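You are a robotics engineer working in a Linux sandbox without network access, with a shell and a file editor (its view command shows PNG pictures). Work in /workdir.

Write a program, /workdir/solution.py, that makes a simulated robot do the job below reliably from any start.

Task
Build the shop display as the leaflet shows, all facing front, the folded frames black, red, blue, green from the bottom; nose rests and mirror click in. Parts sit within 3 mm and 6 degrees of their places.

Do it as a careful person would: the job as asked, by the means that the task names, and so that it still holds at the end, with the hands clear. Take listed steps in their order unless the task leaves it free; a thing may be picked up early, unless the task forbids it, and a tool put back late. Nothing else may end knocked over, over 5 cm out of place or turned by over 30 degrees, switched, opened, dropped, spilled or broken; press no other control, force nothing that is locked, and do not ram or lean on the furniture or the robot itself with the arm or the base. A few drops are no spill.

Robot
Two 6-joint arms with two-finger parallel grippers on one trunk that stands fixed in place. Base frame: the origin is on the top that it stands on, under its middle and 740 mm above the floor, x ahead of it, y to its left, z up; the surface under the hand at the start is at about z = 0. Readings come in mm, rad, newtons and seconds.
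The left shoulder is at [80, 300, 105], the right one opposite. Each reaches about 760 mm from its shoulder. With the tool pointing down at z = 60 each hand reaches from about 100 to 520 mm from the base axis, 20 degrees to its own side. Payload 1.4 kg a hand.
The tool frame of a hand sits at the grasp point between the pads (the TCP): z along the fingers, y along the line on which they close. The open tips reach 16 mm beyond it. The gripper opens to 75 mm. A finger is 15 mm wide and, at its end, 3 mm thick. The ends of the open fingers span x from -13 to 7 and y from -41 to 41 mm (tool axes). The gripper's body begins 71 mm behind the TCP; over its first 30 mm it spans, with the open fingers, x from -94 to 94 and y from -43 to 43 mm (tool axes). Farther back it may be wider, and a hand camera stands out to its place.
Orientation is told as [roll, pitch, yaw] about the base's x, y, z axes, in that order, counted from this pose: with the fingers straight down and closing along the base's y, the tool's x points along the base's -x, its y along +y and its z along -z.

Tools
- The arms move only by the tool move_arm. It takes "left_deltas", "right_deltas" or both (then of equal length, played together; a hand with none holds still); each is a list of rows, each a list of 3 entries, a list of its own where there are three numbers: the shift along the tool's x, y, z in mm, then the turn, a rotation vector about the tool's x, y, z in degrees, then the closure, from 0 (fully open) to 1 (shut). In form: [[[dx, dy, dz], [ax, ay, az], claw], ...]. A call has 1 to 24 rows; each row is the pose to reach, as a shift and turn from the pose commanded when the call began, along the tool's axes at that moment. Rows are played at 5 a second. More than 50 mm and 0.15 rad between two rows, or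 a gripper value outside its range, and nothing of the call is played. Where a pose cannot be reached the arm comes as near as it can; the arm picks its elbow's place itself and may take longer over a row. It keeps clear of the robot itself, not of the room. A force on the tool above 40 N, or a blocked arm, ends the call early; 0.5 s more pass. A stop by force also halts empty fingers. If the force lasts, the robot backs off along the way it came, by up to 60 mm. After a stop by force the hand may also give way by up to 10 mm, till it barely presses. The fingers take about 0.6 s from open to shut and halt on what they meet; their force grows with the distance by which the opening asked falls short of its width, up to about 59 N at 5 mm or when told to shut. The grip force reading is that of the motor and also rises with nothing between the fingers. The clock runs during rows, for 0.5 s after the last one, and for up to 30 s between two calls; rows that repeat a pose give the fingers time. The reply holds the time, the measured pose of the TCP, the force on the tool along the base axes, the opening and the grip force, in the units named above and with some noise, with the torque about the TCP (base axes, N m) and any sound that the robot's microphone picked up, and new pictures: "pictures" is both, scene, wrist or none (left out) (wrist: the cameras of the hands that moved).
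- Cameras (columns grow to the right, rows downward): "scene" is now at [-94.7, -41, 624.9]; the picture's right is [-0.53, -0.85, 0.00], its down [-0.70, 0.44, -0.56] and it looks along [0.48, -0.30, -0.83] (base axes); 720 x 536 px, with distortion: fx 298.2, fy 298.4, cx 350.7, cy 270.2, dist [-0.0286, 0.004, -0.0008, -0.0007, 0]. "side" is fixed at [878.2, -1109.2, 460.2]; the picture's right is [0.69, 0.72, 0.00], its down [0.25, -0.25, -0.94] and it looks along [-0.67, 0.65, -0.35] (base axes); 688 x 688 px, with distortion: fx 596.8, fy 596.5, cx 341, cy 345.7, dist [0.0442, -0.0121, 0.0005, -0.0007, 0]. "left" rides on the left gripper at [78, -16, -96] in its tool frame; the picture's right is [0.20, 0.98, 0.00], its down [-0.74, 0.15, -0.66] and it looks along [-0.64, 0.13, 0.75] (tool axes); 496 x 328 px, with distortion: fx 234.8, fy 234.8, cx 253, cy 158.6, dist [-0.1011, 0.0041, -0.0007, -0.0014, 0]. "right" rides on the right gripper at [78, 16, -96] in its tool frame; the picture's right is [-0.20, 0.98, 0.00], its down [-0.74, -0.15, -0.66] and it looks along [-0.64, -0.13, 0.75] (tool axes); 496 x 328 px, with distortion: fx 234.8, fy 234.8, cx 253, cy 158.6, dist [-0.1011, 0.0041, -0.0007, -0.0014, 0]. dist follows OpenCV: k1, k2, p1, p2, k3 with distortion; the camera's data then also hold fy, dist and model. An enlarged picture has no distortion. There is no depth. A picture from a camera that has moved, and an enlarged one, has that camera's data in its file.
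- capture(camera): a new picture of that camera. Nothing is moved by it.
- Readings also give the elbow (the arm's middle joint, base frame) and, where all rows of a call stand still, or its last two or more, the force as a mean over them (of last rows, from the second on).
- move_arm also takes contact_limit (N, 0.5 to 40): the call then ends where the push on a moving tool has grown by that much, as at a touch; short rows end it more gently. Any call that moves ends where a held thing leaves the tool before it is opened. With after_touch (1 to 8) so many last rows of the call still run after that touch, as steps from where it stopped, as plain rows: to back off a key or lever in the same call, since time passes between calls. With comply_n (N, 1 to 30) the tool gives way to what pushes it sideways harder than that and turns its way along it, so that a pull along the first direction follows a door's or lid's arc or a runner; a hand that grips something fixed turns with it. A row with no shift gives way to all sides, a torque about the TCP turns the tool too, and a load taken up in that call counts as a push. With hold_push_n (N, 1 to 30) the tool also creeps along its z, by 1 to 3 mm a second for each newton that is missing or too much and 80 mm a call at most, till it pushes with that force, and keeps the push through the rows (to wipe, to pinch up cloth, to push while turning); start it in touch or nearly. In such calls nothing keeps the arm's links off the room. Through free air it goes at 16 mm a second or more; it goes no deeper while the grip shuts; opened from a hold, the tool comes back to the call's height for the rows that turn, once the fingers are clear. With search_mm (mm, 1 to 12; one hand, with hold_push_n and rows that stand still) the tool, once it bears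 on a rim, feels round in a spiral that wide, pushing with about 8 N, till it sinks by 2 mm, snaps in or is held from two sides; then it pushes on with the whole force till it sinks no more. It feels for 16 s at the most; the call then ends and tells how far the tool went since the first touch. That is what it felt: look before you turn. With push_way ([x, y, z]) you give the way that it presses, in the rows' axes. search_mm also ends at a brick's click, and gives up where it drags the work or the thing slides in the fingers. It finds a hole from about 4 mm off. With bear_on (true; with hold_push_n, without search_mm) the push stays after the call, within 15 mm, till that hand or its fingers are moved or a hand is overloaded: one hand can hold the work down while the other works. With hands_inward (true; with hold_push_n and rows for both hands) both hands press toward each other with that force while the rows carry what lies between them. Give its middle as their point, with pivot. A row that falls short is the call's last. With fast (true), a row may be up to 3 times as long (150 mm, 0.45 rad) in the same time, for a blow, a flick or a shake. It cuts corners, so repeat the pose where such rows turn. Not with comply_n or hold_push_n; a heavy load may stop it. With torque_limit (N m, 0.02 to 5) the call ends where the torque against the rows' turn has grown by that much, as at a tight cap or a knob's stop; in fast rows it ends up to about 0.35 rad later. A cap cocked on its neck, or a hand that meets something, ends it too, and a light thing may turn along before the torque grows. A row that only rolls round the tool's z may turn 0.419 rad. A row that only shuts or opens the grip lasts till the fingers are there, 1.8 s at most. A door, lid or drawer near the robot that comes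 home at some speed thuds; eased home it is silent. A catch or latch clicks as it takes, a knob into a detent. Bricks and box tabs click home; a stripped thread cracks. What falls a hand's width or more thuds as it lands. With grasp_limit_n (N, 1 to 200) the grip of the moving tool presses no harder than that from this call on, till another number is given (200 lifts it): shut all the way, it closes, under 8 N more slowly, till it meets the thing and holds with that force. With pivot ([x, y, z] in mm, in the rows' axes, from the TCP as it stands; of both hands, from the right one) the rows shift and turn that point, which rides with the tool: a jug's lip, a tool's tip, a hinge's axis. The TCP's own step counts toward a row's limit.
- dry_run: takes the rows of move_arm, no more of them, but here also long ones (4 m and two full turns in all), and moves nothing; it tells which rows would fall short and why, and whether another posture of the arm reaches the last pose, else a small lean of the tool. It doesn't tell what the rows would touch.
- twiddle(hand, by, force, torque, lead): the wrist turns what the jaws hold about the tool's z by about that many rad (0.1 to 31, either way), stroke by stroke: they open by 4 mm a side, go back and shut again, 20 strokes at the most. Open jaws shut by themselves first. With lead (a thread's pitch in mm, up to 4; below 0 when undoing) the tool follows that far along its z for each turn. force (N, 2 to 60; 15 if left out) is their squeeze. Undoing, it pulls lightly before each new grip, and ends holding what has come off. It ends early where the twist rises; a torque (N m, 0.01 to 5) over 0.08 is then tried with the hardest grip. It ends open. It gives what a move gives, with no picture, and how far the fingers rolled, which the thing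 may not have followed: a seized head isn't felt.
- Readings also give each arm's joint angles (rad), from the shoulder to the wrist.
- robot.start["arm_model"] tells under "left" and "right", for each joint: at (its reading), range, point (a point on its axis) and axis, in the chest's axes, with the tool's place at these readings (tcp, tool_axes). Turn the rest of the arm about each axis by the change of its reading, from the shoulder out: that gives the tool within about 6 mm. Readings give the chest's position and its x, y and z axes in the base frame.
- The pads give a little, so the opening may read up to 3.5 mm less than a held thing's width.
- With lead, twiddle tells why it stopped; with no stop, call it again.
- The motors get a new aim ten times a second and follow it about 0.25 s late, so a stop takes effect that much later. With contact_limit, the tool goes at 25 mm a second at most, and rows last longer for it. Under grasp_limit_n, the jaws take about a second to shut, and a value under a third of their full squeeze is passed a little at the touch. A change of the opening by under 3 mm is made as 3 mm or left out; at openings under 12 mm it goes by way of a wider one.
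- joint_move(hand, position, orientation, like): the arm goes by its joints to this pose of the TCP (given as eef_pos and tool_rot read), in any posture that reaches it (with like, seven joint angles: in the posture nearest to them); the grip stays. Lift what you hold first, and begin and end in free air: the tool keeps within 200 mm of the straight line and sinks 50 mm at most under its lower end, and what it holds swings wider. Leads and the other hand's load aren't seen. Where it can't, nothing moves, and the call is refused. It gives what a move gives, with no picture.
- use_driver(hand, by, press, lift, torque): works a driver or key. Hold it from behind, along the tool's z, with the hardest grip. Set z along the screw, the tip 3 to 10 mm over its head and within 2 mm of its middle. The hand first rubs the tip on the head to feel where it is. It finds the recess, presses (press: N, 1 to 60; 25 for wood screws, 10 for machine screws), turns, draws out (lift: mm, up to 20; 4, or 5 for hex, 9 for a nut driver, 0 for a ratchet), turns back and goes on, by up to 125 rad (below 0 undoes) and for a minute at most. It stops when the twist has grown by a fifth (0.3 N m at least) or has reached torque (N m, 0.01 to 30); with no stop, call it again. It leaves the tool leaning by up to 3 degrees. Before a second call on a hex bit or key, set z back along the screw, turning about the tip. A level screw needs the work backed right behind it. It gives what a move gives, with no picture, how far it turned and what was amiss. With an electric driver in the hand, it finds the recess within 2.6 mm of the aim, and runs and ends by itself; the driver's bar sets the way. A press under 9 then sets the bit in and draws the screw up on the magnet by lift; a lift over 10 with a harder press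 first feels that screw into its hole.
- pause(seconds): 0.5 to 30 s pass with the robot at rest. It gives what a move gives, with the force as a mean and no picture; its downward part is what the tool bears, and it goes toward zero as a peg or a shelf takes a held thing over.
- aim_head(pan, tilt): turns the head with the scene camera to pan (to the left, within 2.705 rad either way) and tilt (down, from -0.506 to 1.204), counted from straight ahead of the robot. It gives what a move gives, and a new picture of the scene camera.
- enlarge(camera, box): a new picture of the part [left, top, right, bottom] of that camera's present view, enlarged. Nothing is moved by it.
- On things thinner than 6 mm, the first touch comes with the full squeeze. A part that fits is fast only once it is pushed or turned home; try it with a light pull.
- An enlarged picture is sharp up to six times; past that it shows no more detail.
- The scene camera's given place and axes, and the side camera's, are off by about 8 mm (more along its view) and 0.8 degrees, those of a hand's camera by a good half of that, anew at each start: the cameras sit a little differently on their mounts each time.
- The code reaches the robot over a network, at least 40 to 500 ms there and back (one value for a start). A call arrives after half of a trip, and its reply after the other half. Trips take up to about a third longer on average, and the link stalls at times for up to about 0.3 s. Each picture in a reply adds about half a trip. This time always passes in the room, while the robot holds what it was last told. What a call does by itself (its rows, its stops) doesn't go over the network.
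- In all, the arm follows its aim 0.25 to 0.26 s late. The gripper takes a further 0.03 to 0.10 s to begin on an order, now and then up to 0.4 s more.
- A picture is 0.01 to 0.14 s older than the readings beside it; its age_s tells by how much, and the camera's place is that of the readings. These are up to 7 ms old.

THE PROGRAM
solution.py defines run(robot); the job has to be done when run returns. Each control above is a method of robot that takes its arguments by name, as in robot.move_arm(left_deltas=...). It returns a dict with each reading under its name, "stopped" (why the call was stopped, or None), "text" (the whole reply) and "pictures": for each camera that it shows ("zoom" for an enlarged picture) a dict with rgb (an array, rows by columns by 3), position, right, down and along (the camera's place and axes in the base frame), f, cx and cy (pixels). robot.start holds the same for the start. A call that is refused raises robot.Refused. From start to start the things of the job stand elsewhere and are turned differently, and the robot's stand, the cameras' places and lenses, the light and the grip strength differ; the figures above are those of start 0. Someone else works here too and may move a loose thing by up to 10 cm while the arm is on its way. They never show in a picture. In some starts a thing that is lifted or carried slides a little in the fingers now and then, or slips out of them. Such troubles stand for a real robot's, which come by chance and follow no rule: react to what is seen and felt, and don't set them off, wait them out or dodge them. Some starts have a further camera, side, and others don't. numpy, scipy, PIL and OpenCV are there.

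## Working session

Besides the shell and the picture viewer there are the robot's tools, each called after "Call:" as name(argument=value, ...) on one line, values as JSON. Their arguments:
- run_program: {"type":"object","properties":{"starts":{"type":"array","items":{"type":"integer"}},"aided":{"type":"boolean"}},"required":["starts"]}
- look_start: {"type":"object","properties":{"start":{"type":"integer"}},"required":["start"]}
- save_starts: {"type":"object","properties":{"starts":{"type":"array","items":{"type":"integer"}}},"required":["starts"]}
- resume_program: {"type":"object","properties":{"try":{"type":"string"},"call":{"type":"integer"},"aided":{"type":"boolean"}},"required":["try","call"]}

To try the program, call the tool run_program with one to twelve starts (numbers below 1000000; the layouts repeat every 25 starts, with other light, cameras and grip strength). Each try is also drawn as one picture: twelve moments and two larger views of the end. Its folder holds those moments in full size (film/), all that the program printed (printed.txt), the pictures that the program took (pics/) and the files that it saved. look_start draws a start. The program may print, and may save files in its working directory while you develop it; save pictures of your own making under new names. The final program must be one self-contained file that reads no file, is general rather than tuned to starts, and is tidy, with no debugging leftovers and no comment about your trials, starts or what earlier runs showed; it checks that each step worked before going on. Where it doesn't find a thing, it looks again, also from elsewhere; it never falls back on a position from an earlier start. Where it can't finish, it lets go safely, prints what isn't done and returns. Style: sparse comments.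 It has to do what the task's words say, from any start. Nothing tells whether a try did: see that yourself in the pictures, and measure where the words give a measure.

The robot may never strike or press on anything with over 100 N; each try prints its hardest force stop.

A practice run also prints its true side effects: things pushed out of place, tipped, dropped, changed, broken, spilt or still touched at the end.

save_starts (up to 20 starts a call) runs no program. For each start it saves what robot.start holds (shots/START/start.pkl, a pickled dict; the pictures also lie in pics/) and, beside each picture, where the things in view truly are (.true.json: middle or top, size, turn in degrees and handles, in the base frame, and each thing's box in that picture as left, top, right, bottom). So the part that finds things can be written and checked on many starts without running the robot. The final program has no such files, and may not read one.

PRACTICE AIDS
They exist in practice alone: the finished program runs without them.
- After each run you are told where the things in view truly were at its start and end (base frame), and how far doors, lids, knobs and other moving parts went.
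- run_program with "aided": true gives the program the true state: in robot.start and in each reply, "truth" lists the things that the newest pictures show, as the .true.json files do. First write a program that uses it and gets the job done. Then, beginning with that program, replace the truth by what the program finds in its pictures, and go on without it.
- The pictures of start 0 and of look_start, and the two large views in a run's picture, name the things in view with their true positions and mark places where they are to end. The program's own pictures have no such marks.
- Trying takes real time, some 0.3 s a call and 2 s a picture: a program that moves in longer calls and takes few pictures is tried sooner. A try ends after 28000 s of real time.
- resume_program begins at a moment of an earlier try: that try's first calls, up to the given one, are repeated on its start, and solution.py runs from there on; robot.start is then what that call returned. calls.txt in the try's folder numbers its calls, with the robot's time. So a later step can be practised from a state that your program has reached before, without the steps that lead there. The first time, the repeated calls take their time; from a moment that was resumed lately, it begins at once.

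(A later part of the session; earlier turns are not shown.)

```bash
cd /workdir && cat src/c_parts.py src/d_arm.py
```

```text
# ---------------------------------------------------------------- the parts (mm; x to the front, z up)

MIDDLE = -15.0
PANEL_Y = 83.0
RUN, RISE = 58.0, 30.0
SLAB = 5.5
REST_HOLES = (-75, -10, 55, 120)
FRAME_COLOURS = ('black', 'red', 'blue', 'green')


def around(c, size):
    return c - size / 2, c + size / 2


def peg(x, length, width, z0, z1, paint, chamfer=1.5):
    """Upright peg from z0 to its chamfered end at z1."""
    span, neck = around(x, length) + around(0, width), z1 - math.copysign(chamfer, z1 - z0)
    return [block(*span, z0, neck, paint), block(*span, neck, z1, paint, 0, chamfer)]


def plinth_shape():
    holes = [around(x, 30.8) + around(MIDDLE + y, 8.8) for x in (-85, 75) for y in (-PANEL_Y, PANEL_Y)]
    holes += [around(132, 4.8) + around(MIDDLE, 90.8), around(-90, 8.6) + around(100, 8.6)]
    floor = block(-145, 145, -120, 120, -20, -12, Paint((40, 28, 22), WALNUT.side))
    return Shape(pierced(-145, 145, -120, 120, -12, 0, holes, WALNUT) + [floor], [block(-145, 145, -120, 120, -20, 0, WALNUT)])


def shelf_shape():
    holes = [around(2, 16.8) + around(y, 8.8) for y in (-PANEL_Y, PANEL_Y)] + [around(12, 6.6) + around(0, 8.6)]
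    lips = [block(-22, -19, -96, 96, SLAB, 10.4, WHITE), block(19.2, 22, -96, 96, SLAB, 10.4, BRASS)]
    return Shape(pierced(-22, 22, -96, 96, 0, SLAB, holes, WHITE) + lips, [block(-22, 22, -96, 96, 0, SLAB, WHITE)] + lips)


def panel_shape():
    solids = [block(-127, -105, -4, 4, 0, 139, BEECH)]
    for k in range(4):
        top = 16 + k * RISE
        solids += [block(69 - k * RUN, 127 - k * RUN, -4, 4, 0, top, BEECH)] + peg(107.1 - k * RUN, 16, 8, top, top + 10.2, BEECH, 1.4)
    for s in (-1, 1):
        outline = [(-116 + s * x, z) for x, z in ((11, 139), (2.4, 139), (2.4, 160), (3.5, 161), (11, 161))]
        solids.append(prism(outline, 1, -4, 4, BEECH))
    return Shape(solids + peg(-73.5, 30, 8, 0, -12, BEECH) + peg(86.5, 30, 8, 0, -12, BEECH))


def rest_shape():
    half = [(10.5, 0), (9.5, 9), (5.6, 14.9), (2, 18)]
    return Shape([prism(half + [(-y, z) for y, z in half[::-1]], 0, -5.5, 5.5, BRASS)] + peg(0, 6, 8, 0, -5, BRASS, 1))


MIRROR_DISC = pose([-9.35, 0, 159.2], ry(-14))


def mirror_shape():
    c, n = MIRROR_DISC[:3, 3], MIRROR_DISC[:3, 0]
    stand = [rod([0, 0, 0], [0, 0, 5.8], 8.65, BRASS, 16), rod([0, 0, 0], [0, 0, 128], 3.8, BRASS, 12)]
    disc = [rod(c - 3.65 * n, c + 3.65 * n, (21, 34.8), BRASS, 24, (0, 0, 1)), rod(c, c + 3.8 * n, (19, 32.8), UNKNOWN, 12, (0, 0, 1))]
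    return Shape(stand + disc + peg(0, 8, 8, 0, -10, BRASS))


def board_shape(width, height):
    y = width / 2
    return Shape([block(-2, 2, -y, y, 0, height, WHITE), block(1, 2.05, 2 - y, y - 2, 2, height - 2, UNKNOWN)])


def holder_shape(length, width, holes):
    span = around(0, length) + around(0, width)
    floor = block(*span, 0, 3, Paint((70, 70, 66), WHITE.side))
    holes = [around(x, along) + around(0, across) for x, along, across in holes]
    return Shape(pierced(*span, 3, 13.3, holes, WHITE) + [floor], [block(*span, 0, 13.3, WHITE)])


def frame_shape(half_width, half_height, squareness, bridge, top, side):
    """Folded spectacles; the origin lies under the bridge."""
    paint = Paint(top, side, creases=False)
    t = (np.arange(16) + 0.5) * math.pi / 8
    y, z = (np.sign(v) * np.abs(v) ** (2 / squareness) for v in (np.cos(t), np.sin(t)))
    y, z = 34.6 + half_width * y, 1.95 + half_height * (1 + z)
    inner, outer = 35.6 - half_width, 32.6 + half_width
    solids = tube([(0, -inner, bridge - 2), (1, -3, bridge), (1, 3, bridge), (0, inner, bridge - 2)], (1.95, 2.3), paint)
    for s, fold in ((1, 8), (-1, 0)):
        hinge, along = np.array([-9.65, s * 66.1, 31.7]), rz(fold) @ [0, -s, 0] * [-1, 1, 1]
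        solids += tube(np.c_[-y ** 2 / 910, s * y, z], (1.95, 2.3), paint, closed=True)
        solids += tube([(-4, s * outer, 31.7), (-5, s * 66.5, 31.7), hinge], (2, 2.2), paint, (0, 0, 1))
        solids += tube([hinge + d * along - [0, 0, drop] for d, drop in ((0, 0), (82, 0), (98, 7.2), (121, 29.6))], (2.6, 1.7), paint)
    halves = [(3.3, 13), (-2, 69), (-12, 69), (-19, 13)], [(3.3, -13), (-23, -13), (-28.5, -55), (-12, -69), (-2, -69)]
    return Shape(solids, [prism(half, 2, 0, 2 * half_height + 4, paint) for half in halves] + [block(-23, 3.3, -13, 13, 19, 36, paint)])


SHAPES = {
    'plinth': plinth_shape(), 'shelf': shelf_shape(), 'panel': panel_shape(), 'rest': rest_shape(), 'mirror': mirror_shape(),
    'header': board_shape(200, 70), 'plate': board_shape(90, 36),
    'rack': Shape([block(*around(0, 239), *around(0, 88.6), 0, 15.3, WHITE)]),
    'strip': holder_shape(316, 44, [(-140, 8.6, 8.6)] + [(x, 6.6, 8.6) for x in REST_HOLES]),
    'header holder': holder_shape(28, 220, [(0, 4.8, 200.8)]), 'plate holder': holder_shape(28, 120, [(0, 4.8, 90.8)]),
    'black': frame_shape(25.7, 19.1, 3.9, 30.4, (55, 48, 45), (25, 22, 20)),
    'red': frame_shape(26.1, 17.5, 2.75, 28, (185, 35, 28), (100, 20, 15)),
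    'blue': frame_shape(24.7, 21, 2.1, 33, (50, 62, 150), (20, 25, 85)),
    'green': frame_shape(25.7, 19.1, 3.9, 30.4, (45, 112, 55), (18, 55, 28)),
}

KITS = {
    'plinth': [('plinth', 0, 0, 20)],
    'rack': [('rack', 0, 0, 0), ('panel', -2, 28, 16), ('panel', -2, -28, 16)],
    'strip': [('strip', 0, 0, 0), ('mirror', -140, 0, 13.3)] + [('rest', x, 0, 13.3) for x in REST_HOLES],
    'header': [('header holder', 0, 0, 0), ('header', 0, 0, 3)],
    'plate': [('plate holder', 0, 0, 0), ('plate', 0, 0, 3)],
}


# ---------------------------------------------------------------- the robot's own body

def finger_shape(s):
    """In the tool's axes, with the pad at y = 0."""
    cuts = ((16, -5.2, 6, 0.15, 3), (0.5, -17.6, 7, 0, 4.95), (-14.6, -30.8, 8.3, 0.85, 6.7), (-50, -63, 9.2, 2.75, 20.8))
    rings = [[(back, s * a, z), (front, s * a, z), (front, s * b, z), (back, s * b, z)] for z, back, front, a, b in cuts]
    root = block(-100, 9.3, *sorted((s * 2, s * 25)), -66, -50, UNKNOWN)
    heel = prism([(-50, -32), (-100, -47), (-100, -50), (-50, -50)], 1, *sorted((s * 2, s * 12)), UNKNOWN)
    return Shape([Solid(a, b, FINGER) for a, b in zip(rings, rings[1:])] + [root, heel])


def hand_shape(s):
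    return Shape([block(-98, 11, -43, 43, -82, -64, UNKNOWN), block(-98, -70, -15, 15, -106, -82, UNKNOWN),
                  rod([-44, 0, -82], [-44, 0, -190], 30, UNKNOWN, 8), rod([-20, 0, -122], [80, s * 16, -118], 5, UNKNOWN, 4),
                  rod([80, s * 16.4, -100], [96, s * 19.6, -119], 13, UNKNOWN, 4, (0, 1, 0))])


def link_shapes(base):
    """Shapes that ride on the first four joints, as they lie with the arm at REFERENCE."""
    def limb(*rods):
        return Shape([rod(base + p, base + q, r, UNKNOWN, 8) for p, q, r in rods])
    return [limb(([0, 0, 0], [0, 0, 70], 40), ([20, -45, 105], [20, 45, 105], 42)),
            limb(([20, 0, 105], [20, 0, 369], 34), ([20, -42, 369], [20, 42, 369], 40)),
            limb(([20, 0, 369], [50, 0, 440], 40), ([30, 0, 429], [265, 0, 429], 33)),
            limb(([265, -42, 429], [265, 42, 429], 40), ([339, 0, 460], [339, 0, 535], 38), ([265, 0, 440], [339, 0, 490], 30))]


# ---------------------------------------------------------------- the arms

FRICTION = np.array([8, 20, 17, 14, 11, 11]) * 1e-3
STIFFNESS = np.array([80, 80, 80, 10, 10, 10.0])
LEVERS = np.array([380, 380, 330, 200, 180, 100.0])
OPEN = 75.0
ROOM = 22.0


class Trouble(Exception):
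    """A step did not work out."""


class Hand(Node):
    """The true tool frame, from the joint readings and what has been learnt of their errors.

    The errors are, six each: the arm's footing, the joints' zeros, their give under gravity,
    the gripper's mount, and a remainder that holds for the present posture only.
    """

    COV = np.diag(np.concatenate([np.diag(spread(3, 1)), np.full(6, 0.03) ** 2, np.array([0.1, 1, 1.5, 8, 15, 0.1]) ** 2 * 1e-6,
                                  np.diag(spread(0.5, 0.2)), np.diag(spread(0.5, 0.15))]))

    def __init__(self, name, shape, chain):
        super().__init__(name, shape)
        self.chain, self.q = chain, chain.at
        self.errors = np.zeros(30)
        self.errors[12:18] = np.array([0, 0.5, 1, 10, 15, 0]) * 1e-3

    def weight(self, q):
        """Torque of gravity on each joint, in N m."""
        T, p, axes = self.chain.frames(q)
        mass = np.array([0, 1.2, 1, 0.4, 0.4, 0.7])[:, None]
        centres = np.array([p[0], (p[1] + p[2]) / 2, (p[2] + p[3]) / 2, p[4], p[5], apply(T, [-44, 0, -90])])
        moment = np.cumsum((mass * centres)[::-1], 0)[::-1] - np.cumsum(mass[::-1], 0)[::-1] * p
        return (np.cross(moment, [0, 0, -9.81e-3]) * axes).sum(1)

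    def bent(self, q):
        return q + self.errors[6:12] + self.errors[12:18] * self.weight(q)

    def footing(self):
        foot = self.chain.point[0]
        return pose(foot + self.errors[:3], rot(self.errors[3:6])) @ pose(-foot)

    def links(self, q):
        """True motion of the links, and the true tool frame, at these readings."""
        links = self.footing() @ self.chain.links(self.bent(q))
        return links, moved(links[5] @ self.chain.tool, self.errors[18:24] + self.errors[24:])

    def joints(self, goal, seed=None):
        """Readings at which the tool truly lies at the goal, and the miss."""
        q, miss = self.chain.solve(goal) if seed is None else (seed, 0)
        for most in (50, 3, 3):
            if miss < most:
                q, miss = self.chain.ik(goal @ inv(self.links(q)[1]) @ self.chain.fk(q), q)
        return q, miss

    def sensitivity(self):
        J = self.chain.jacobian(self.bent(self.q))[1]
        foot = np.eye(6)
        foot[:3, 3:] = np.cross(np.eye(3), self.T[:3, 3] - self.chain.point[0]).T
        local = np.kron(np.eye(2), self.T[:3, :3].T)
        return np.hstack([local @ foot, local @ J, local @ J * self.weight(self.q), np.eye(6), np.eye(6)])

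    def correct(self, step):
        self.errors = self.errors + step
        self.T = self.links(self.q)[1]


class Link(Node):
    def __init__(self, shape, hand, index):
        super().__init__('link', shape)
        self.hand, self.index, self.key = hand, index, None
        self.home = inv(hand.chain.links(REFERENCE)[index])

    def world(self):
        key = self.hand.q.tobytes() + self.hand.errors.tobytes()
        if key != self.key:
            self.key, self.T = key, self.hand.links(self.hand.q)[0][self.index] @ self.home
        return self.T


class Arm:
    """Plans and plays the motion of one arm. Postures are given as the joint readings to be reached."""

    def __init__(self, rig, side):
        start = rig.robot.start
        self.rig, self.side, self.belief = rig, side, rig.belief
        self.chain = Chain(start['arm_model'][side], np.array(start['chest position']))
        self.hand = Hand(side + ' hand', hand_shape(1 if side == 'right' else -1), self.chain)
        self.fingers = [Node('finger', finger_shape(s), parent=self.hand) for s in (1, -1)]
        self.links = [Link(shape, self.hand, k) for k, shape in enumerate(link_shapes(self.chain.point[0] * [1, 1, 0]))]
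        self.camera = Node(side, T=inv(self.pose_read(start)) @ camera_pose(start['pictures'][side]), parent=self.hand)
        self.belief.reset(self.hand, Hand.COV)
        self.belief.reset(self.camera, spread(4.5, 0.5))
        self.aim, self.sag = None, np.zeros(6)
        self.drag = np.tile(FRICTION, (2, 1))
        self.width, self.load, self.hold = OPEN, None, None
        self.read(start)

    @property
    def q(self):
        return self.hand.q

    def pose_read(self, reply):
        turn = Rotation.from_euler('xyz', reply[self.side + '_tool_rot']).as_matrix()
        return pose(reply[self.side + '_eef_pos'], turn @ DOWN)

    def read(self, reply):
        q = np.array(reply[self.side + '_joint angles'])[MOVING]
        T, J = self.chain.jacobian(q)
        weight = np.repeat([1 / 0.12, 1 / 8e-4], 3)
        J = J * weight[:, None]
        q = q + np.linalg.solve(J.T @ J + np.eye(6) / 6e-4 ** 2, J.T @ (gap(T, self.pose_read(reply)) * weight))
        keep = np.r_[np.ones(24), np.full(6, math.exp(-np.abs(q - self.q).max() / 0.4))]
        self.belief.fade(self.hand, keep, Hand.COV)
        self.hand.q = q
        self.hand.correct((keep - 1) * self.hand.errors)
        self.opening, self.force = reply[self.side + '_opening'], np.array(reply[self.side + '_wrist_force'])
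        for finger, s in zip(self.fingers, (1, -1)):
            finger.T = pose([0, s * self.opening / 2, 0])

    def holds(self):
        return bool(self.load) and self.opening > 0.35 * self.hold.thick

    def bodies(self):
        return self.links + [self.hand] + self.fingers

    def outline(self, q, width, load=None):
        """Shapes and poses of the moving links, the hand and its load (shape, pose in the hand) in a posture."""
        links, T = self.hand.links(q)
        parts = [(link.shape, links[link.index] @ link.home) for link in self.links[1:]] + [(self.hand.shape, T)]
        parts += [(finger.shape, T @ pose([0, s * width / 2, 0])) for finger, s in zip(self.fingers, (1, -1))]
        return parts + ([(load[0], T @ load[1])] if load else [])

    # ------------------------------------------------------------ playing rows

    def sync(self):
        """Makes the commanded posture known, at the start and after a stop."""
        aim = np.clip(self.q + self.sag, self.chain.low + 0.005, self.chain.high - 0.005)
        T = self.chain.fk(aim)
        self.rig.call('joint_move', hand=self.side, position=T[:3, 3].tolist(), like=np.insert(aim, 2, 0).tolist(),
                      orientation=Rotation.from_matrix(T[:3, :3] @ DOWN).as_euler('xyz').tolist())
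        self.aim = aim

    def play(self, aims, stride=1, **options):
        """Commands the postures, one a row."""
        if self.aim is None:
            self.sync()
        rows, last = [], self.aim
        for aim in np.clip(aims, self.chain.low + 0.002, self.chain.high - 0.002):
            step = gap(self.chain.fk(last), self.chain.fk(aim))
            n = int(max(np.linalg.norm(step[:3]) / 46, np.linalg.norm(step[3:]) / 0.14, np.abs(aim - last).max() / 0.2) / stride) + 1
            rows += list(np.linspace(last, aim, n + 1)[1:])
            last = aim
        for part in np.array_split(rows, -(-len(rows) // 24)):
            steps = [step_of(self.chain.fk(self.aim), self.chain.fk(aim)) for aim in part]
            deltas = [[d[:3].tolist(), np.degrees(d[3:]).tolist(), 1 - self.width / OPEN] for d in steps]
            reply = self.rig.call('move_arm', **{self.side + '_deltas': deltas}, **options)
            self.aim = None if reply['stopped'] else part[-1]
            if reply['stopped']:
                raise Trouble(f"the {self.side} arm was stopped: {reply['stopped']}")
        if min(map(self.slack, rows)) < 2:
            self.aim = None

    def friction(self, q):
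        """How far each joint's command must run ahead of it; the shoulder's grows with its load."""
        return FRICTION + np.eye(6)[1] * 1.25e-3 * (abs(self.hand.weight(q)[1]) - 9)

    def lead(self, sign):
        """The like, as last felt here, for joints that turn with these signs."""
        return sign * np.where(sign > 0, *self.drag)

    def follow(self, path):
        """Runs through the postures, each joint commanded ahead by its friction, and ends at ease."""
        lead = np.tanh(np.diff(path, axis=0, prepend=[self.q]) / 4e-4) * [self.friction(q) for q in path]
        self.play(np.vstack([path + lead, path[-1] + lead[-1], path[-1]]) + self.sag)
        self.drag = np.tile(self.friction(self.q), (2, 1))
        if (np.abs(path[-1] - self.q) > self.drag[0] + 0.02).any():
            self.aim = None

    def slide(self, goal, step=3):
        """Goes along a line to the goal; joints that hardly have to turn stay where friction holds them."""
        path = self.straight(goal, step)
        sign = np.sign(path[-1] - self.q) * (np.abs(path[-1] - self.q) > 3e-3)
        self.play(np.where(sign, path + [path[-1]] * 2, self.q) + self.lead(sign) + self.sag)

    def trim(self, goal, way, points, tolerance, dipping=False):
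        """Draws a few joints back and brings them up again, till the tool's points lie as they would at the goal.

        Before a dip, it matters little where the shoulder stands.
        """
        for attempt in range(9):
            J = self.chain.jacobian(self.hand.bent(self.q))[1]
            moves = np.array([np.c_[np.eye(3), np.cross(np.eye(3), p).T] for p in points @ goal[:3, :3].T])
            middle = moves.mean(0)
            weights = np.vstack([middle, *((moves - middle) * [[1], [1], [0.4]] / len(moves) ** 0.5), 14 * np.eye(3, 6, 3)])
            if dipping:
                along = unit(weights @ J[:, 1])
                weights -= 0.87 * np.outer(along, along @ weights)
            miss, A = weights @ gap(self.hand.T, goal), weights @ J
            if np.linalg.norm(miss) < tolerance * (1 + 0.08 * attempt):
                break
            plans = []
            for chosen in itertools.product((0, 1), repeat=6):
                if 0 < sum(chosen) < 4:
                    B = A * chosen
                    step = np.linalg.solve(B.T @ B + 100 * np.eye(6), B.T @ miss)
                    plans.append((np.sum((miss - B @ step) ** 2) + np.sum((1e-3 * B) ** 2), step, np.array(chosen)))
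            _, step, chosen = min(plans, key=lambda plan: plan[0])
            inward = way @ middle @ J / np.linalg.norm(middle @ J, axis=0)
            sign, q = np.sign(np.where(np.abs(inward) > 0.3, inward, step)) * chosen, self.q + step
            back, ahead = q - sign * 5e-3 + 1.3 * self.lead(-sign), q + self.lead(sign)
            self.play(np.array([back] * 3 + [ahead - sign * 4e-3] + [ahead] * 4) + self.sag)
            self.drag += 0.4 * np.clip(sign * (q - self.q), -0.01, 0.01) * [sign > 0, sign < 0]

    def dip(self, angle):
        """Lowers or lifts the arm by its shoulder alone, which strays least; it pushes a few newtons at the most."""
        sign = np.eye(6)[1] * np.sign(angle)
        goal, extra = self.q + sign * abs(angle), 0
        for _ in range(3):
            ramp = np.linspace(0, 1, 4)[[0, 1, 2, 3, 3, 3], None]
            self.play(self.q + sign * ((goal - self.q) @ sign * ramp + extra) + self.lead(sign) + self.sag)
            if (goal - self.q) @ sign < 3e-3:
                break
            extra += 5e-3

    def give(self, q, point, force=-UP, twist=0):
        """How far each joint yields when the arm exerts a force (N) on a point, and a twist (N mm) about the upright."""
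        T, J = self.chain.jacobian(q)
        return J.T @ np.r_[force, np.cross(point - T[:3, 3], force) + twist * UP] / 1000 / STIFFNESS

    def strength(self, q, point):
        """The hardest push that can be commanded before the robot would take the hand to be too near its own arm."""
        give = self.give(q, point)
        return next((force for force in range(0, 44, 2) if self.slack(q + give * (force + 2)) < -1), 44)

    def push(self, force, point):
        """Bears down on a point for a moment."""
        effort = np.interp(range(1, 25), [0, 11, 12, 23], [0, 1, 1, 0]) * min(force, self.strength(self.q, point))
        with contextlib.suppress(Trouble):
            self.play(self.q + self.sag + np.outer(effort, self.give(self.q, point)))

    def tug(self, goal, force, twist):
        """Pulls at a pose, so briefly that a thing which breaks loose does not slide far."""
        q, give = self.straight(goal, 50)[-1], self.give(self.q, goal[:3, 3], force, twist)
        self.play(q + self.sag + np.outer([0.25, 0.45, 0.55, 1, 0.4, 0.1, 0, 0], give), stride=2.8, fast=True)

    def settle(self, q, size=2.0, n=6):
        """Rocks the joints into the middle of their friction, and learns how far they sag."""
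        aims = [q + self.friction(q) * [1, 1, -1, 1, 1, 1] * a * (-1) ** k for k, a in enumerate(np.linspace(size, 0.9, n)) for _ in range(2)]
        self.play(np.array(aims + [q] * 2) + self.sag)
        self.sag = np.clip(self.sag + 0.6 * (q - self.q), -0.02, 0.02)

    def straight(self, goal, step):
        """Postures along the straight line to a pose."""
        d, q, path = gap(self.hand.T, goal), self.q, []
        n = int(max(np.linalg.norm(d[:3]), 200 * np.linalg.norm(d[3:])) / step) + 1
        for k in range(1, n + 1):
            q, miss = self.hand.joints(nudge(self.hand.T, d * k / n), q)
            if miss > 6:
                raise Trouble(f'the {self.side} arm cannot follow a line')
            path.append(q)
        return path

    def grip(self, width, force=None):
        self.width = min(max(width, 0), OPEN)
        self.play([self.q + self.sag] * (7 if force else 3), **({'grasp_limit_n': force} if force else {}))

    # ------------------------------------------------------------ planning

    def reached(self, poses):
        """Posture for the first of the poses that the joints reach with ease, else for the last."""
        for T in poses:
            q, miss = self.hand.joints(T)
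            if miss < 0.5 and self.chain.margin(q) > 0.03 and self.slack(q) > 8:
                break
        return q

    def slack(self, q):
        """How much nearer to its own upper arm the robot would let the hand's camera, body and fingertips come."""
        links = self.chain.links(q)
        T = inv(links[1] @ self.links[1].home) @ links[5] @ self.chain.tool
        p = apply(T, [self.camera.T[:3, 3] + [10, 0, -14], [0, 0, -72], [0, 0, 10]])
        p -= np.r_[self.chain.point[0][:2], 0] + [20, 0, 105]
        p[:, 2] -= np.clip(p[:, 2], 0, 264)
        return (np.linalg.norm(p, axis=1) - [58, 78, 80]).min()

    def room(self, q, obstacles):
        load = self.load and (self.load.shape, self.load.T)
        outline = self.outline(q, max(self.opening, self.width), load)
        return min(1.6 * distance(outline[:2], obstacles, ROOM + 3), distance(outline[2:], obstacles, ROOM + 18), 2 * self.slack(q))

    def route(self, goal, obstacles, room):
        """Corners of a way to the goal with that much room, but for its ends: two trees grown till they meet."""
        def span(a, b):
            return np.linalg.norm((a - b) * LEVERS, axis=-1)

        def reach(a, b):
            """The farthest posture toward b that is come to freely."""
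            done, length = 0, span(a, b)
            while done < length:
                q = a + (b - a) * done / length
                spare = self.room(q, obstacles) - min([room] + [there - 0.7 + 0.06 * span(q, end) for end, there in ends])
                if spare < 0:
                    return a + (b - a) * max(done - 20, 0) / length
                done += 7 + spare
            return b

        ends = [(q, self.room(q, obstacles)) for q in (self.q, goal)]
        if ends[1][1] < 0:
            raise Trouble(f'no room for the {self.side} arm where it is to go')
        trees, rng = [[[q]] for q in (self.q, goal)], np.random.default_rng(0)
        low, high = self.chain.low + 0.03, self.chain.high - 0.03
        for k in range(260):
            home, away = trees[k % 2], trees[1 - k % 2]
            q = root = home[0][0]
            if 0 < k < 13:
                T = self.chain.fk(root)
                back, up, ahead = ((0, 40, 0), (50, 0, 0), (0, 90, 0), (40, 40, 60), (0, 160, 0), (60, 0, 130))[(k - 1) // 2]
                q = np.clip(self.chain.ik(nudge(T, np.r_[[ahead, 0, up] - back * T[:3, 2], 0, 0, 0]), root)[0], low, high)
            elif k:
                q = root + (away[0][0] - root) * rng.uniform(0, 1) ** 2
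                q = np.clip(q + rng.uniform(0.2, 1.3) * rng.normal([0, -0.2, 0, 0.15, 0, 0], [0.25, 0.3, 0.35, 0.3, 0.2, 0.2]), low, high)
            branch = min(home, key=lambda branch: span(branch[-1], q))
            q = reach(branch[-1], q)
            if k and span(q, branch[-1]) < 5:
                continue
            home.append(branch + [q])
            other = min(away, key=lambda branch: span(branch[-1], q))
            if reach(other[-1], q) is q:
                corners = (home[-1] + other[::-1])[::-1 if k % 2 else 1]
                way = [0]
                while way[-1] < len(corners) - 1:
                    later = range(len(corners) - 1, way[-1] + 1, -1)
                    way.append(next((j for j in later if reach(corners[way[-1]], corners[j]) is corners[j]), way[-1] + 1))
                return [corners[j] for j in way]
        if room < 9:
            raise Trouble(f'no clear way for the {self.side} arm')
        return self.route(goal, obstacles, 0.6 * room)

    def travel(self, goal):
        """Goes to a posture, slowly where there is little room and at the corners."""
        obstacles = self.rig.obstacles(self)
        corners, path = self.route(goal, obstacles, ROOM), []
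        for a, b in zip(corners, corners[1:]):
            length, done = np.linalg.norm((b - a) * LEVERS), 0
            while done < length:
                room = self.room(a + (b - a) * done / length, obstacles)
                done += min(6 + 1.2 * max(room, 0), 14 + 0.8 * done, 6 + 0.55 * (length - done))
                path.append(a + (b - a) * min(done / length, 1))
        if path:
            self.follow(path)
```

```bash
cd /workdir && cat src/e_rig.py src/run.txt exp/dev.py
```

```text
# ---------------------------------------------------------------- seeing the bench

BENCH_AREA = np.array([[70, -830], [490, 230]])
POLE = Shape([rod([0, 0, 0], [0, 0, 60], 48, UNKNOWN, 8), rod([0, 0, 60], [-130, 0, 520], 25, UNKNOWN, 8)])
BEHIND = Shape([prism([(90, 0), (-70, 270), (-250, 0)], 1, -1000, -430, UNKNOWN)])


def pixel_grid(low, high, step):
    return np.stack(np.meshgrid(np.arange(low[0], high[0], step), np.arange(low[1], high[1], step)), -1)


def balanced(view):
    """The picture, scaled so that the bench has its usual colour."""
    rgb = view.smooth[::3, ::3].reshape(-1, 3)
    green = rgb[(rgb[:, 1] > 1.3 * rgb[:, 0]) & (rgb[:, 1] > rgb[:, 2])]
    return view.smooth * (BENCH.top / np.median(green, axis=0) if len(green) else 1)


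def frame_colour(view, frame, bodies):
    """Name of the colour that the view shows on the frame."""
    uv = view.project(apply(frame.world(), frame.shape.corners))[0]
    low, high = np.clip([uv.min(0), uv.max(0) + 1], 0, view.size).astype(int)
    grid = pixel_grid(low, high, max(int((high - low).max()) // 160, 1))
    own = trace(bodies, view.camera.world()[:3, 3], view.rays(grid.reshape(-1, 2)))[1] == bodies.index(frame)
    core = cv2.erode(own.reshape(grid.shape[:2]).astype(np.uint8), np.ones((3, 3))) > 0
    if core.sum() < 20:
        return None
    r, g, b = np.log(balanced(view)[grid[core][:, 1], grid[core][:, 0]] + 4).T
    red, blue = np.median(r - g), np.median(b - g)
    return 'red' if red > 0.25 else 'blue' if blue > 0.15 else 'black' if red + blue > -1.05 else 'green'


class Finder:
    """Proposes places on the bench for groups of bodies, by how their colours match some views."""

    CELL = 90
    SHIFTS = pixel_grid((-45, -45), (45, 45), 4.5).reshape(-1, 2)

    def __init__(self, views, known):
        self.views, self.maps, self.tones, self.bare = views, {}, {}, {}
        known = [Node(body.name, body.shape.hull, body.world()) for body in known]
        for view in views:
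            self.tones[view] = tone(balanced(view)).astype(np.float32)
            grid = pixel_grid((0, 0), view.size, 4)
            bare = trace(known, view.camera.world()[:3, 3], view.rays(grid.reshape(-1, 2)))[1].reshape(grid.shape[:2]) < 0
            bare = cv2.erode(cv2.resize(bare.astype(np.float32), tuple((view.size - 2).tolist())), np.ones((3, 3)))
            self.bare[view] = np.pad(bare, 1)

    def likeness(self, view, colour):
        key = view, *np.round(tone(colour) * 5)
        if key not in self.maps:
            d = self.tones[view] - tone(colour).astype(np.float32)
            level = d.mean(-1)
            self.maps[key] = np.exp(-((d - level[..., None]) ** 2).sum(-1) / 0.04 - level ** 2 / 0.3) * self.bare[view]
        return self.maps[key]

    def strokes(self, view):
        """Where the view shows thin dark things."""
        if view not in self.maps:
            green = self.tones[view][..., 1]
            size = int(8 * view.f[0] / view.camera.world()[2, 3]) | 1
            depth = cv2.morphologyEx(green, cv2.MORPH_BLACKHAT, cv2.getStructuringElement(cv2.MORPH_ELLIPSE, (size, size)))
            self.maps[view] = cv2.GaussianBlur(np.clip(depth / 0.2 - 0.3, 0, 1.6), (0, 0), size / 10) * self.bare[view]
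        return self.maps[view]

    def scores(self, view, points, colours, thin):
        """For every shift of the points, how much more they fall on their colours than on the bench."""
        uv = view.project(points + np.eye(3, k=-1)[:, None])[0].astype(np.float32)
        uv = uv[0] + np.tensordot(self.SHIFTS.astype(np.float32), uv[1:] - uv[0], 1)
        if thin:
            return view.read(uv, self.strokes(view)).mean(1)
        total, keys = -view.read(uv, self.likeness(view, BENCH.top)).sum(1), np.round(tone(colours) * 5) @ [1, 100, 10000]
        for key, i in zip(*np.unique(keys, return_index=True)):
            total += view.read(uv[:, keys == key], self.likeness(view, colours[i])).sum(1)
        return total / len(points)

    def exposure(self, view, points):
        """How well the view shows these points."""
        clear = view.read(view.project(points[None])[0], self.bare[view])[0] * view.inside(points)
        return clear.mean() + 0.2 * view.inside(points, 25).mean()

    def best(self, bodies, centre, yaw):
        """Best score and pose of the bodies' common root within one cell, at one turn."""
        root = bodies[0].line()[-1]
        root.T = pose(centre, rz(yaw))
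        corners = np.vstack([apply(body.world(), body.shape.corners) for body in bodies])
        view = max(self.views, key=lambda view: self.exposure(view, corners))
        uv, z = view.project(corners)
        if z.min() < 30 or not view.inside(corners).any():
            return 0, root.T, view
        pitch, eye = np.ptp(uv, axis=0).prod() ** 0.5 / 36, view.camera.world()[:3, 3]
        grid = pixel_grid(uv.min(0) - 3 * pitch, uv.max(0) + 3 * pitch, pitch)
        rays = view.rays(grid.reshape(-1, 2))
        depth, which, colour = trace(bodies, eye, rays)[:3]
        own = (which >= 0).reshape(grid.shape[:2]).astype(np.uint8)
        on, off = (k[np.linspace(0, len(k) - 1, 80).astype(int)] for k in map(np.flatnonzero, (own, cv2.dilate(own, np.ones((5, 5))) > own)))
        points, thin = eye + rays * depth[:, None], bodies[0].name in FRAME_COLOURS
        scores = self.scores(view, points[on], colour[on], thin)
        scores -= self.scores(view, points[off], np.tile(np.median(colour[on], 0), (80, 1)), thin)
        return scores.max(), pose(centre + np.r_[self.SHIFTS[scores.argmax()], 0], rz(yaw)), view

    def guesses(self, bodies, turn):
        """Distinct (score, pose, view), best first, with the root turned by up to so many degrees either way."""
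        size = max(body.shape.radius for body in bodies)
        cells = pixel_grid(*(BENCH_AREA + self.CELL / 2), self.CELL).reshape(-1, 2) @ np.eye(2, 3)
        rough, fine = (np.outer(np.arange(0, turn, step), [1, -1]).ravel()[1:] for step in (22, min(400 / size, 6)))
        cells = sorted(cells, key=lambda c: -max(self.best(bodies, c, yaw)[0] for yaw in rough))[:8]
        guesses = []
        for guess in sorted((self.best(bodies, c, yaw) for c in cells for yaw in fine), key=lambda g: -g[0]):
            if all(np.linalg.norm(gap(guess[1], g[1]) * [1, 1, 1, 0, 0, 40]) > 22 for g in guesses):
                guesses.append(guess)
        return guesses


class Rig:
    """The robot, and what it believes about the things on the bench."""

    def __init__(self, robot):
        self.robot, self.belief, self.things, self.heard = robot, Belief(), [], ''
        self.right, self.left = self.arms = Arm(self, 'right'), Arm(self, 'left')
        pictures = robot.start['pictures']
        self.head = Node('scene', T=camera_pose(pictures['scene']))
        self.belief.reset(self.head, spread([8, 8, 14], 0.9))
        self.wide = {camera: View(pictures[camera.name], camera) for camera in (self.head, self.right.camera, self.left.camera)}
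        for arm in self.arms:
            self.learn([self.wide[arm.camera]], arm.fingers)

    def call(self, name, **arguments):
        reply = getattr(self.robot, name)(**arguments)
        self.heard += str(reply.get('heard', ''))
        if 'right_eef_pos' in reply:
            for arm in self.arms:
                arm.read(reply)
        return reply

    def bodies(self):
        return self.things + self.right.bodies() + self.left.bodies()

    def obstacles(self, arm, but=()):
        bodies = [b for b in self.bodies() if b not in but and b not in arm.links and arm.hand not in b.line()]
        return [body.placed() for body in bodies] + [(POLE, np.eye(4)), (BEHIND, np.eye(4))]

    def picture(self, camera, points=None, most=6.0):
        """A view from the camera, enlarged as far as the points allow."""
        wide = self.wide[camera]
        if points is not None:
            uv, z = wide.project(np.array(points))
            uv = np.clip(uv[z > 15], 0, wide.size)
            if len(uv):
                half = wide.size / 2 * np.clip((np.ptp(uv, axis=0) / wide.size).max() + 0.04, 1 / most, 1)
                centre = np.clip((uv.min(0) + uv.max(0)) / 2, half, wide.size - half)
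                box = np.r_[centre - half, centre + half].astype(int).tolist()
                return View(self.call('enlarge', camera=camera.name, box=box)['pictures']['zoom'], camera)
        return View(self.call('capture', camera=camera.name)['pictures'][camera.name], camera)

    def survey(self):
        """Overlapping views of the whole bench from the head."""
        (x0, y0), (x1, y1) = BENCH_AREA
        bands = np.linspace(y0, y1 - 520, 3)
        return [self.picture(self.head, [(x, y + dy, 0) for x in (x0, x1) for dy in (0, 520)]) for y in bands]

    def match(self, views, shown, wide=False):
        """Fit of the shown bodies to the views; it moves them till it is accepted or undone."""
        bodies = self.bodies()
        fit = self.belief.fit(views, bodies + [body for body in shown if body not in bodies], shown)
        if wide:
            fit.search()
        fit.refine(8)
        fit.refine(4)
        return fit

    def look(self, arm, focus):
        """Learns from the hand's and the head's view of a thing and its surroundings; returns the fit."""
        points = apply(focus.world(), focus.shape.hull.corners)
        middle, size = points.mean(0), np.ptp(points, axis=0).max()
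        self.call('pause', seconds=0.5)
        views = [self.picture(self.head, np.vstack([points, middle + 55 * np.vstack([np.eye(3), -np.eye(3)])]))]
        if arm:
            views.append(self.picture(arm.camera))
            if size < 150:
                views.append(self.picture(arm.camera, points, 2.5))
        return self.learn(views, [thing for thing in self.things if np.linalg.norm(thing.world()[:3, 3] - middle) < 330])

    def learn(self, views, shown):
        """Accepts the fit of those bodies that the views bear out."""
        fit = first = self.match(views, shown, wide=True)
        doubtful = [body for body in shown if fit.laid(body) > 10 and fit.firmness(body) < 0.35]
        if doubtful:
            fit.undo()
            fit = self.match(views, [body for body in shown if body not in doubtful], wide=True)
            fit.support.update({body: first.support[body] for body in doubtful})
        if fit.share() > 0.5:
            self.belief.accept(fit)
        else:
            fit.undo()
            fit.support = {}
        self.latest = fit
        return fit

    def plausible(self, fit, upset):
        """Whether the bodies of a trial fit are borne out, are mostly in sight, and have room where they stand."""
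        bodies, view = fit.shown, fit.views[0]
        thin = bodies[0].name in FRAME_COLOURS
        in_sight = sum(len(marks.edge) for marks in fit.marks) / max(sum(len(Marks(view, body, bodies, 7).edge) for body in bodies), 40)
        lifted = [(body.shape, raised(body.world(), 15 if upset else 3)) for body in bodies]
        clear = all(distance(lifted, [thing.placed()], 1) > (-6 if thing.name in FRAME_COLOURS else 0) for thing in self.things)
        borne_out = fit.share() > (0.52 if thin else 0.6) and in_sight > (0.6 if thin or upset else 0.3)
        return borne_out and clear and (not thin or frame_colour(view, bodies[0], fit.bodies) == bodies[0].name)

    def find(self, bodies, views, upset):
        """Searches the views for bodies that ride on one root; tells whether it has put them where they are.

        Things that may be upset are sought at any turn, and also propped up on others.
        """
        root, trials, thin = bodies[0].line()[-1], [], bodies[0].name in FRAME_COLOURS
        stance = spread([8, 8, 9], [5, 5, 4]) if upset else spread([5, 5, 0.2], [0.15, 0.15, 4])
        for score, T, view in Finder(views, self.bodies()).guesses(bodies, 180 if upset else 35)[:6 if thin or upset else 3]:
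            if score < (0.06 if thin else 0.15) or any(trial[0] > 1 for trial in trials):
                break
            root.T = T
            if thin or upset:
                view = self.picture(view.camera, np.vstack([apply(body.world(), body.shape.hull.corners * 1.2) for body in bodies]), 4)
            self.belief.reset(root, stance)
            fit = self.match([view], bodies, wide=True)
            if self.plausible(fit, upset):
                trials.append((fit.share() + score / 2 + 0.2 * thin, T, view))
            fit.undo()
        if trials:
            _, root.T, view = max(trials, key=lambda trial: trial[0])
            rough = self.match([view], bodies, wide=True)
            found = [node.T for node in rough.free]
            rough.undo()
            self.belief.loosen(root, spread([60, 60, 0], [0, 0, 20]))
            fit = self.belief.fit([view], rough.bodies, bodies)
            for node, T in zip(fit.free, found):
                node.T = T
            fit.refine(4)
            self.belief.accept(fit)
        return bool(trials)


def run(robot):
    job = Job(robot)
    all(job.attempt(*step) for step in job.steps())
    job.finish()


import pickle, time, os, sys
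np.set_printoptions(precision=2, suppress=True, linewidth=200)

class Logged:
    """Development wrapper: records calls, readings and pictures."""
    def __init__(self, robot):
        self._r = robot
        self.start = robot.start
        self.Refused = robot.Refused
        self.f = open('log.pkl', 'wb')
        self.tag = ''
        self.n = 0
        self._save('start', {}, robot.start)
    def _save(self, name, kw, r):
        d = {k: v for k, v in r.items() if k != 'pictures'}
        d['pictures'] = {c: dict(p, rgb=cv2.imencode('.png', p['rgb'])[1]) for c, p in (r.get('pictures') or {}).items()}
        pickle.dump(dict(n=self.n, name=name, kw=kw, r=d, tag=self.tag, t=time.time()), self.f)
        self.f.flush()
    def note(self, name, **kw):
        pickle.dump(dict(n=self.n, name=name, kw=kw, r={'pictures': {}}, tag=self.tag, t=time.time()), self.f)
        self.f.flush()
    def __getattr__(self, name):
        fn = getattr(self._r, name)
        def call(**kw):
            r = fn(**kw)
            self.n += 1
            self._save(name, kw, r)
            return r
        return call


import json
def fmt(w):
    if isinstance(w, np.ndarray) and w.shape == (6,): return '[%.1f %.1f %.1f | %.1f %.1f %.1f]' % (*w[:3], *np.degrees(w[3:]))
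    if isinstance(w, (float, np.floating)): return '%.2f' % w
    return str(w)
LOG = {}
def say(*words):
    r = LOG['robot']
    with open('say.txt', 'a') as f: f.write('%d %s\n' % (r.n, ' '.join(map(fmt, words))))
def _say(self, *w):
    if w[0] == 'trouble' and not isinstance(w[1], Trouble):
        import traceback
        say(traceback.format_exc())
    say(*w)
Job.say = _say
_learn = Rig.learn
_picture = Rig.picture
def picture(self, *a, **k):
    v = _picture(self, *a, **k)
    v.n = LOG['robot'].n if 'robot' in LOG else 0
    return v
Rig.picture = picture
_play = Arm.play
def play(self, aims, **o):
    try: _play(self, aims, **o)
    finally:
        if 'robot' in LOG: LOG['robot'].note('aims', side=self.side, aims=np.array(aims), q=self.q, sag=self.sag, drag=self.drag.copy(), by=sys._getframe(1).f_code.co_name, goal=sys._getframe(1).f_locals.get('q'))
Arm.play = play
def learn(self, views, shown):
    if 'robot' in LOG:
        with open('state_%04d.pkl' % LOG['robot'].n, 'wb') as f: Saver(f).dump((self, views, shown))
    t = time.process_time()
    fit = _learn(self, views, shown)
    if 'robot' in LOG:
        say('  look %.1fs' % (time.process_time() - t), ' '.join('%s:%d/%d' % (b.name[:6], 100 * fit.firmness(b), fit.laid(b)) for b in fit.support if fit.laid(b) > 10))
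        ims = []
        for v in views:
            im = v.rgb.copy()
            for m in fit.marks:
                if m.view is v:
                    for p, g in zip(v.project(apply(m.body.world(), m.local()))[0], getattr(m, 'good', [1] * len(m.edge))):
                        cv2.circle(im, tuple(np.round(p * 16).astype(int).tolist()), 12, (0, 255, 255) if g else (255, 0, 255), -1, cv2.LINE_AA, 4)
            ims.append(cv2.resize(im, (int(im.shape[1] * 480 / im.shape[0]), 480), interpolation=cv2.INTER_CUBIC))
        cv2.imwrite('look_%04d.jpg' % LOG['robot'].n, np.hstack(ims)[:, :, ::-1])
    return fit
Rig.learn = learn

class Saver(pickle.Pickler):
    def persistent_id(self, o):
        if isinstance(o, type) and globals().get(o.__name__) is o: return 'class', o.__name__
        if isinstance(o, Logged): return 'robot', ''
        if isinstance(o, Fit): return 'big', ''
        if isinstance(o, np.ndarray) and o.ndim == 3 and o.shape[0] > 200 and o.shape[1] > 200 and o.shape[2] == 3: return 'big', ''
        if isinstance(o, Shape):
            for k, s in SHAPES.items():
                if s is o: return 'shape', k
class Loader(pickle.Unpickler):
    def persistent_load(self, p):
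        return {'class': lambda: globals()[p[1]], 'robot': lambda: LOG.get('robot'), 'shape': lambda: SHAPES[p[1]], 'big': lambda: None}[p[0]]()

def run(robot):
    import traceback
    cfg = json.load(open('/workdir/dev.json'))
    robot = LOG['robot'] = Logged(robot)
    if cfg.get('from') and robot.start.get('clock', 1) > 0:
        job, first, robot.n = Loader(open(cfg['from'], 'rb')).load()
        if cfg.get('patch'): exec(cfg['patch'])
    else:
        job, first = Job(robot), 0
    try:
        for k, step in list(enumerate(job.steps()))[first:cfg.get('stop', 99)] + [(None, None)]:
            k = cfg.get('stop', 99) if k is None else k
            with open('ckpt_%02d_call%d.pkl' % (k, robot.n), 'wb') as f: Saver(f).dump((job, k, robot.n))
            if step is None: break
            say('==', k, *step)
            if not job.attempt(*step):
                say('note', 'GAVE UP'); print('gave up'); break
        if cfg.get('stop', 99) == 99: job.finish()
    except Exception:
        say(traceback.format_exc())
        print('failed')
    with open('end.pkl', 'wb') as f: Saver(f).dump((job, None, robot.n))
```

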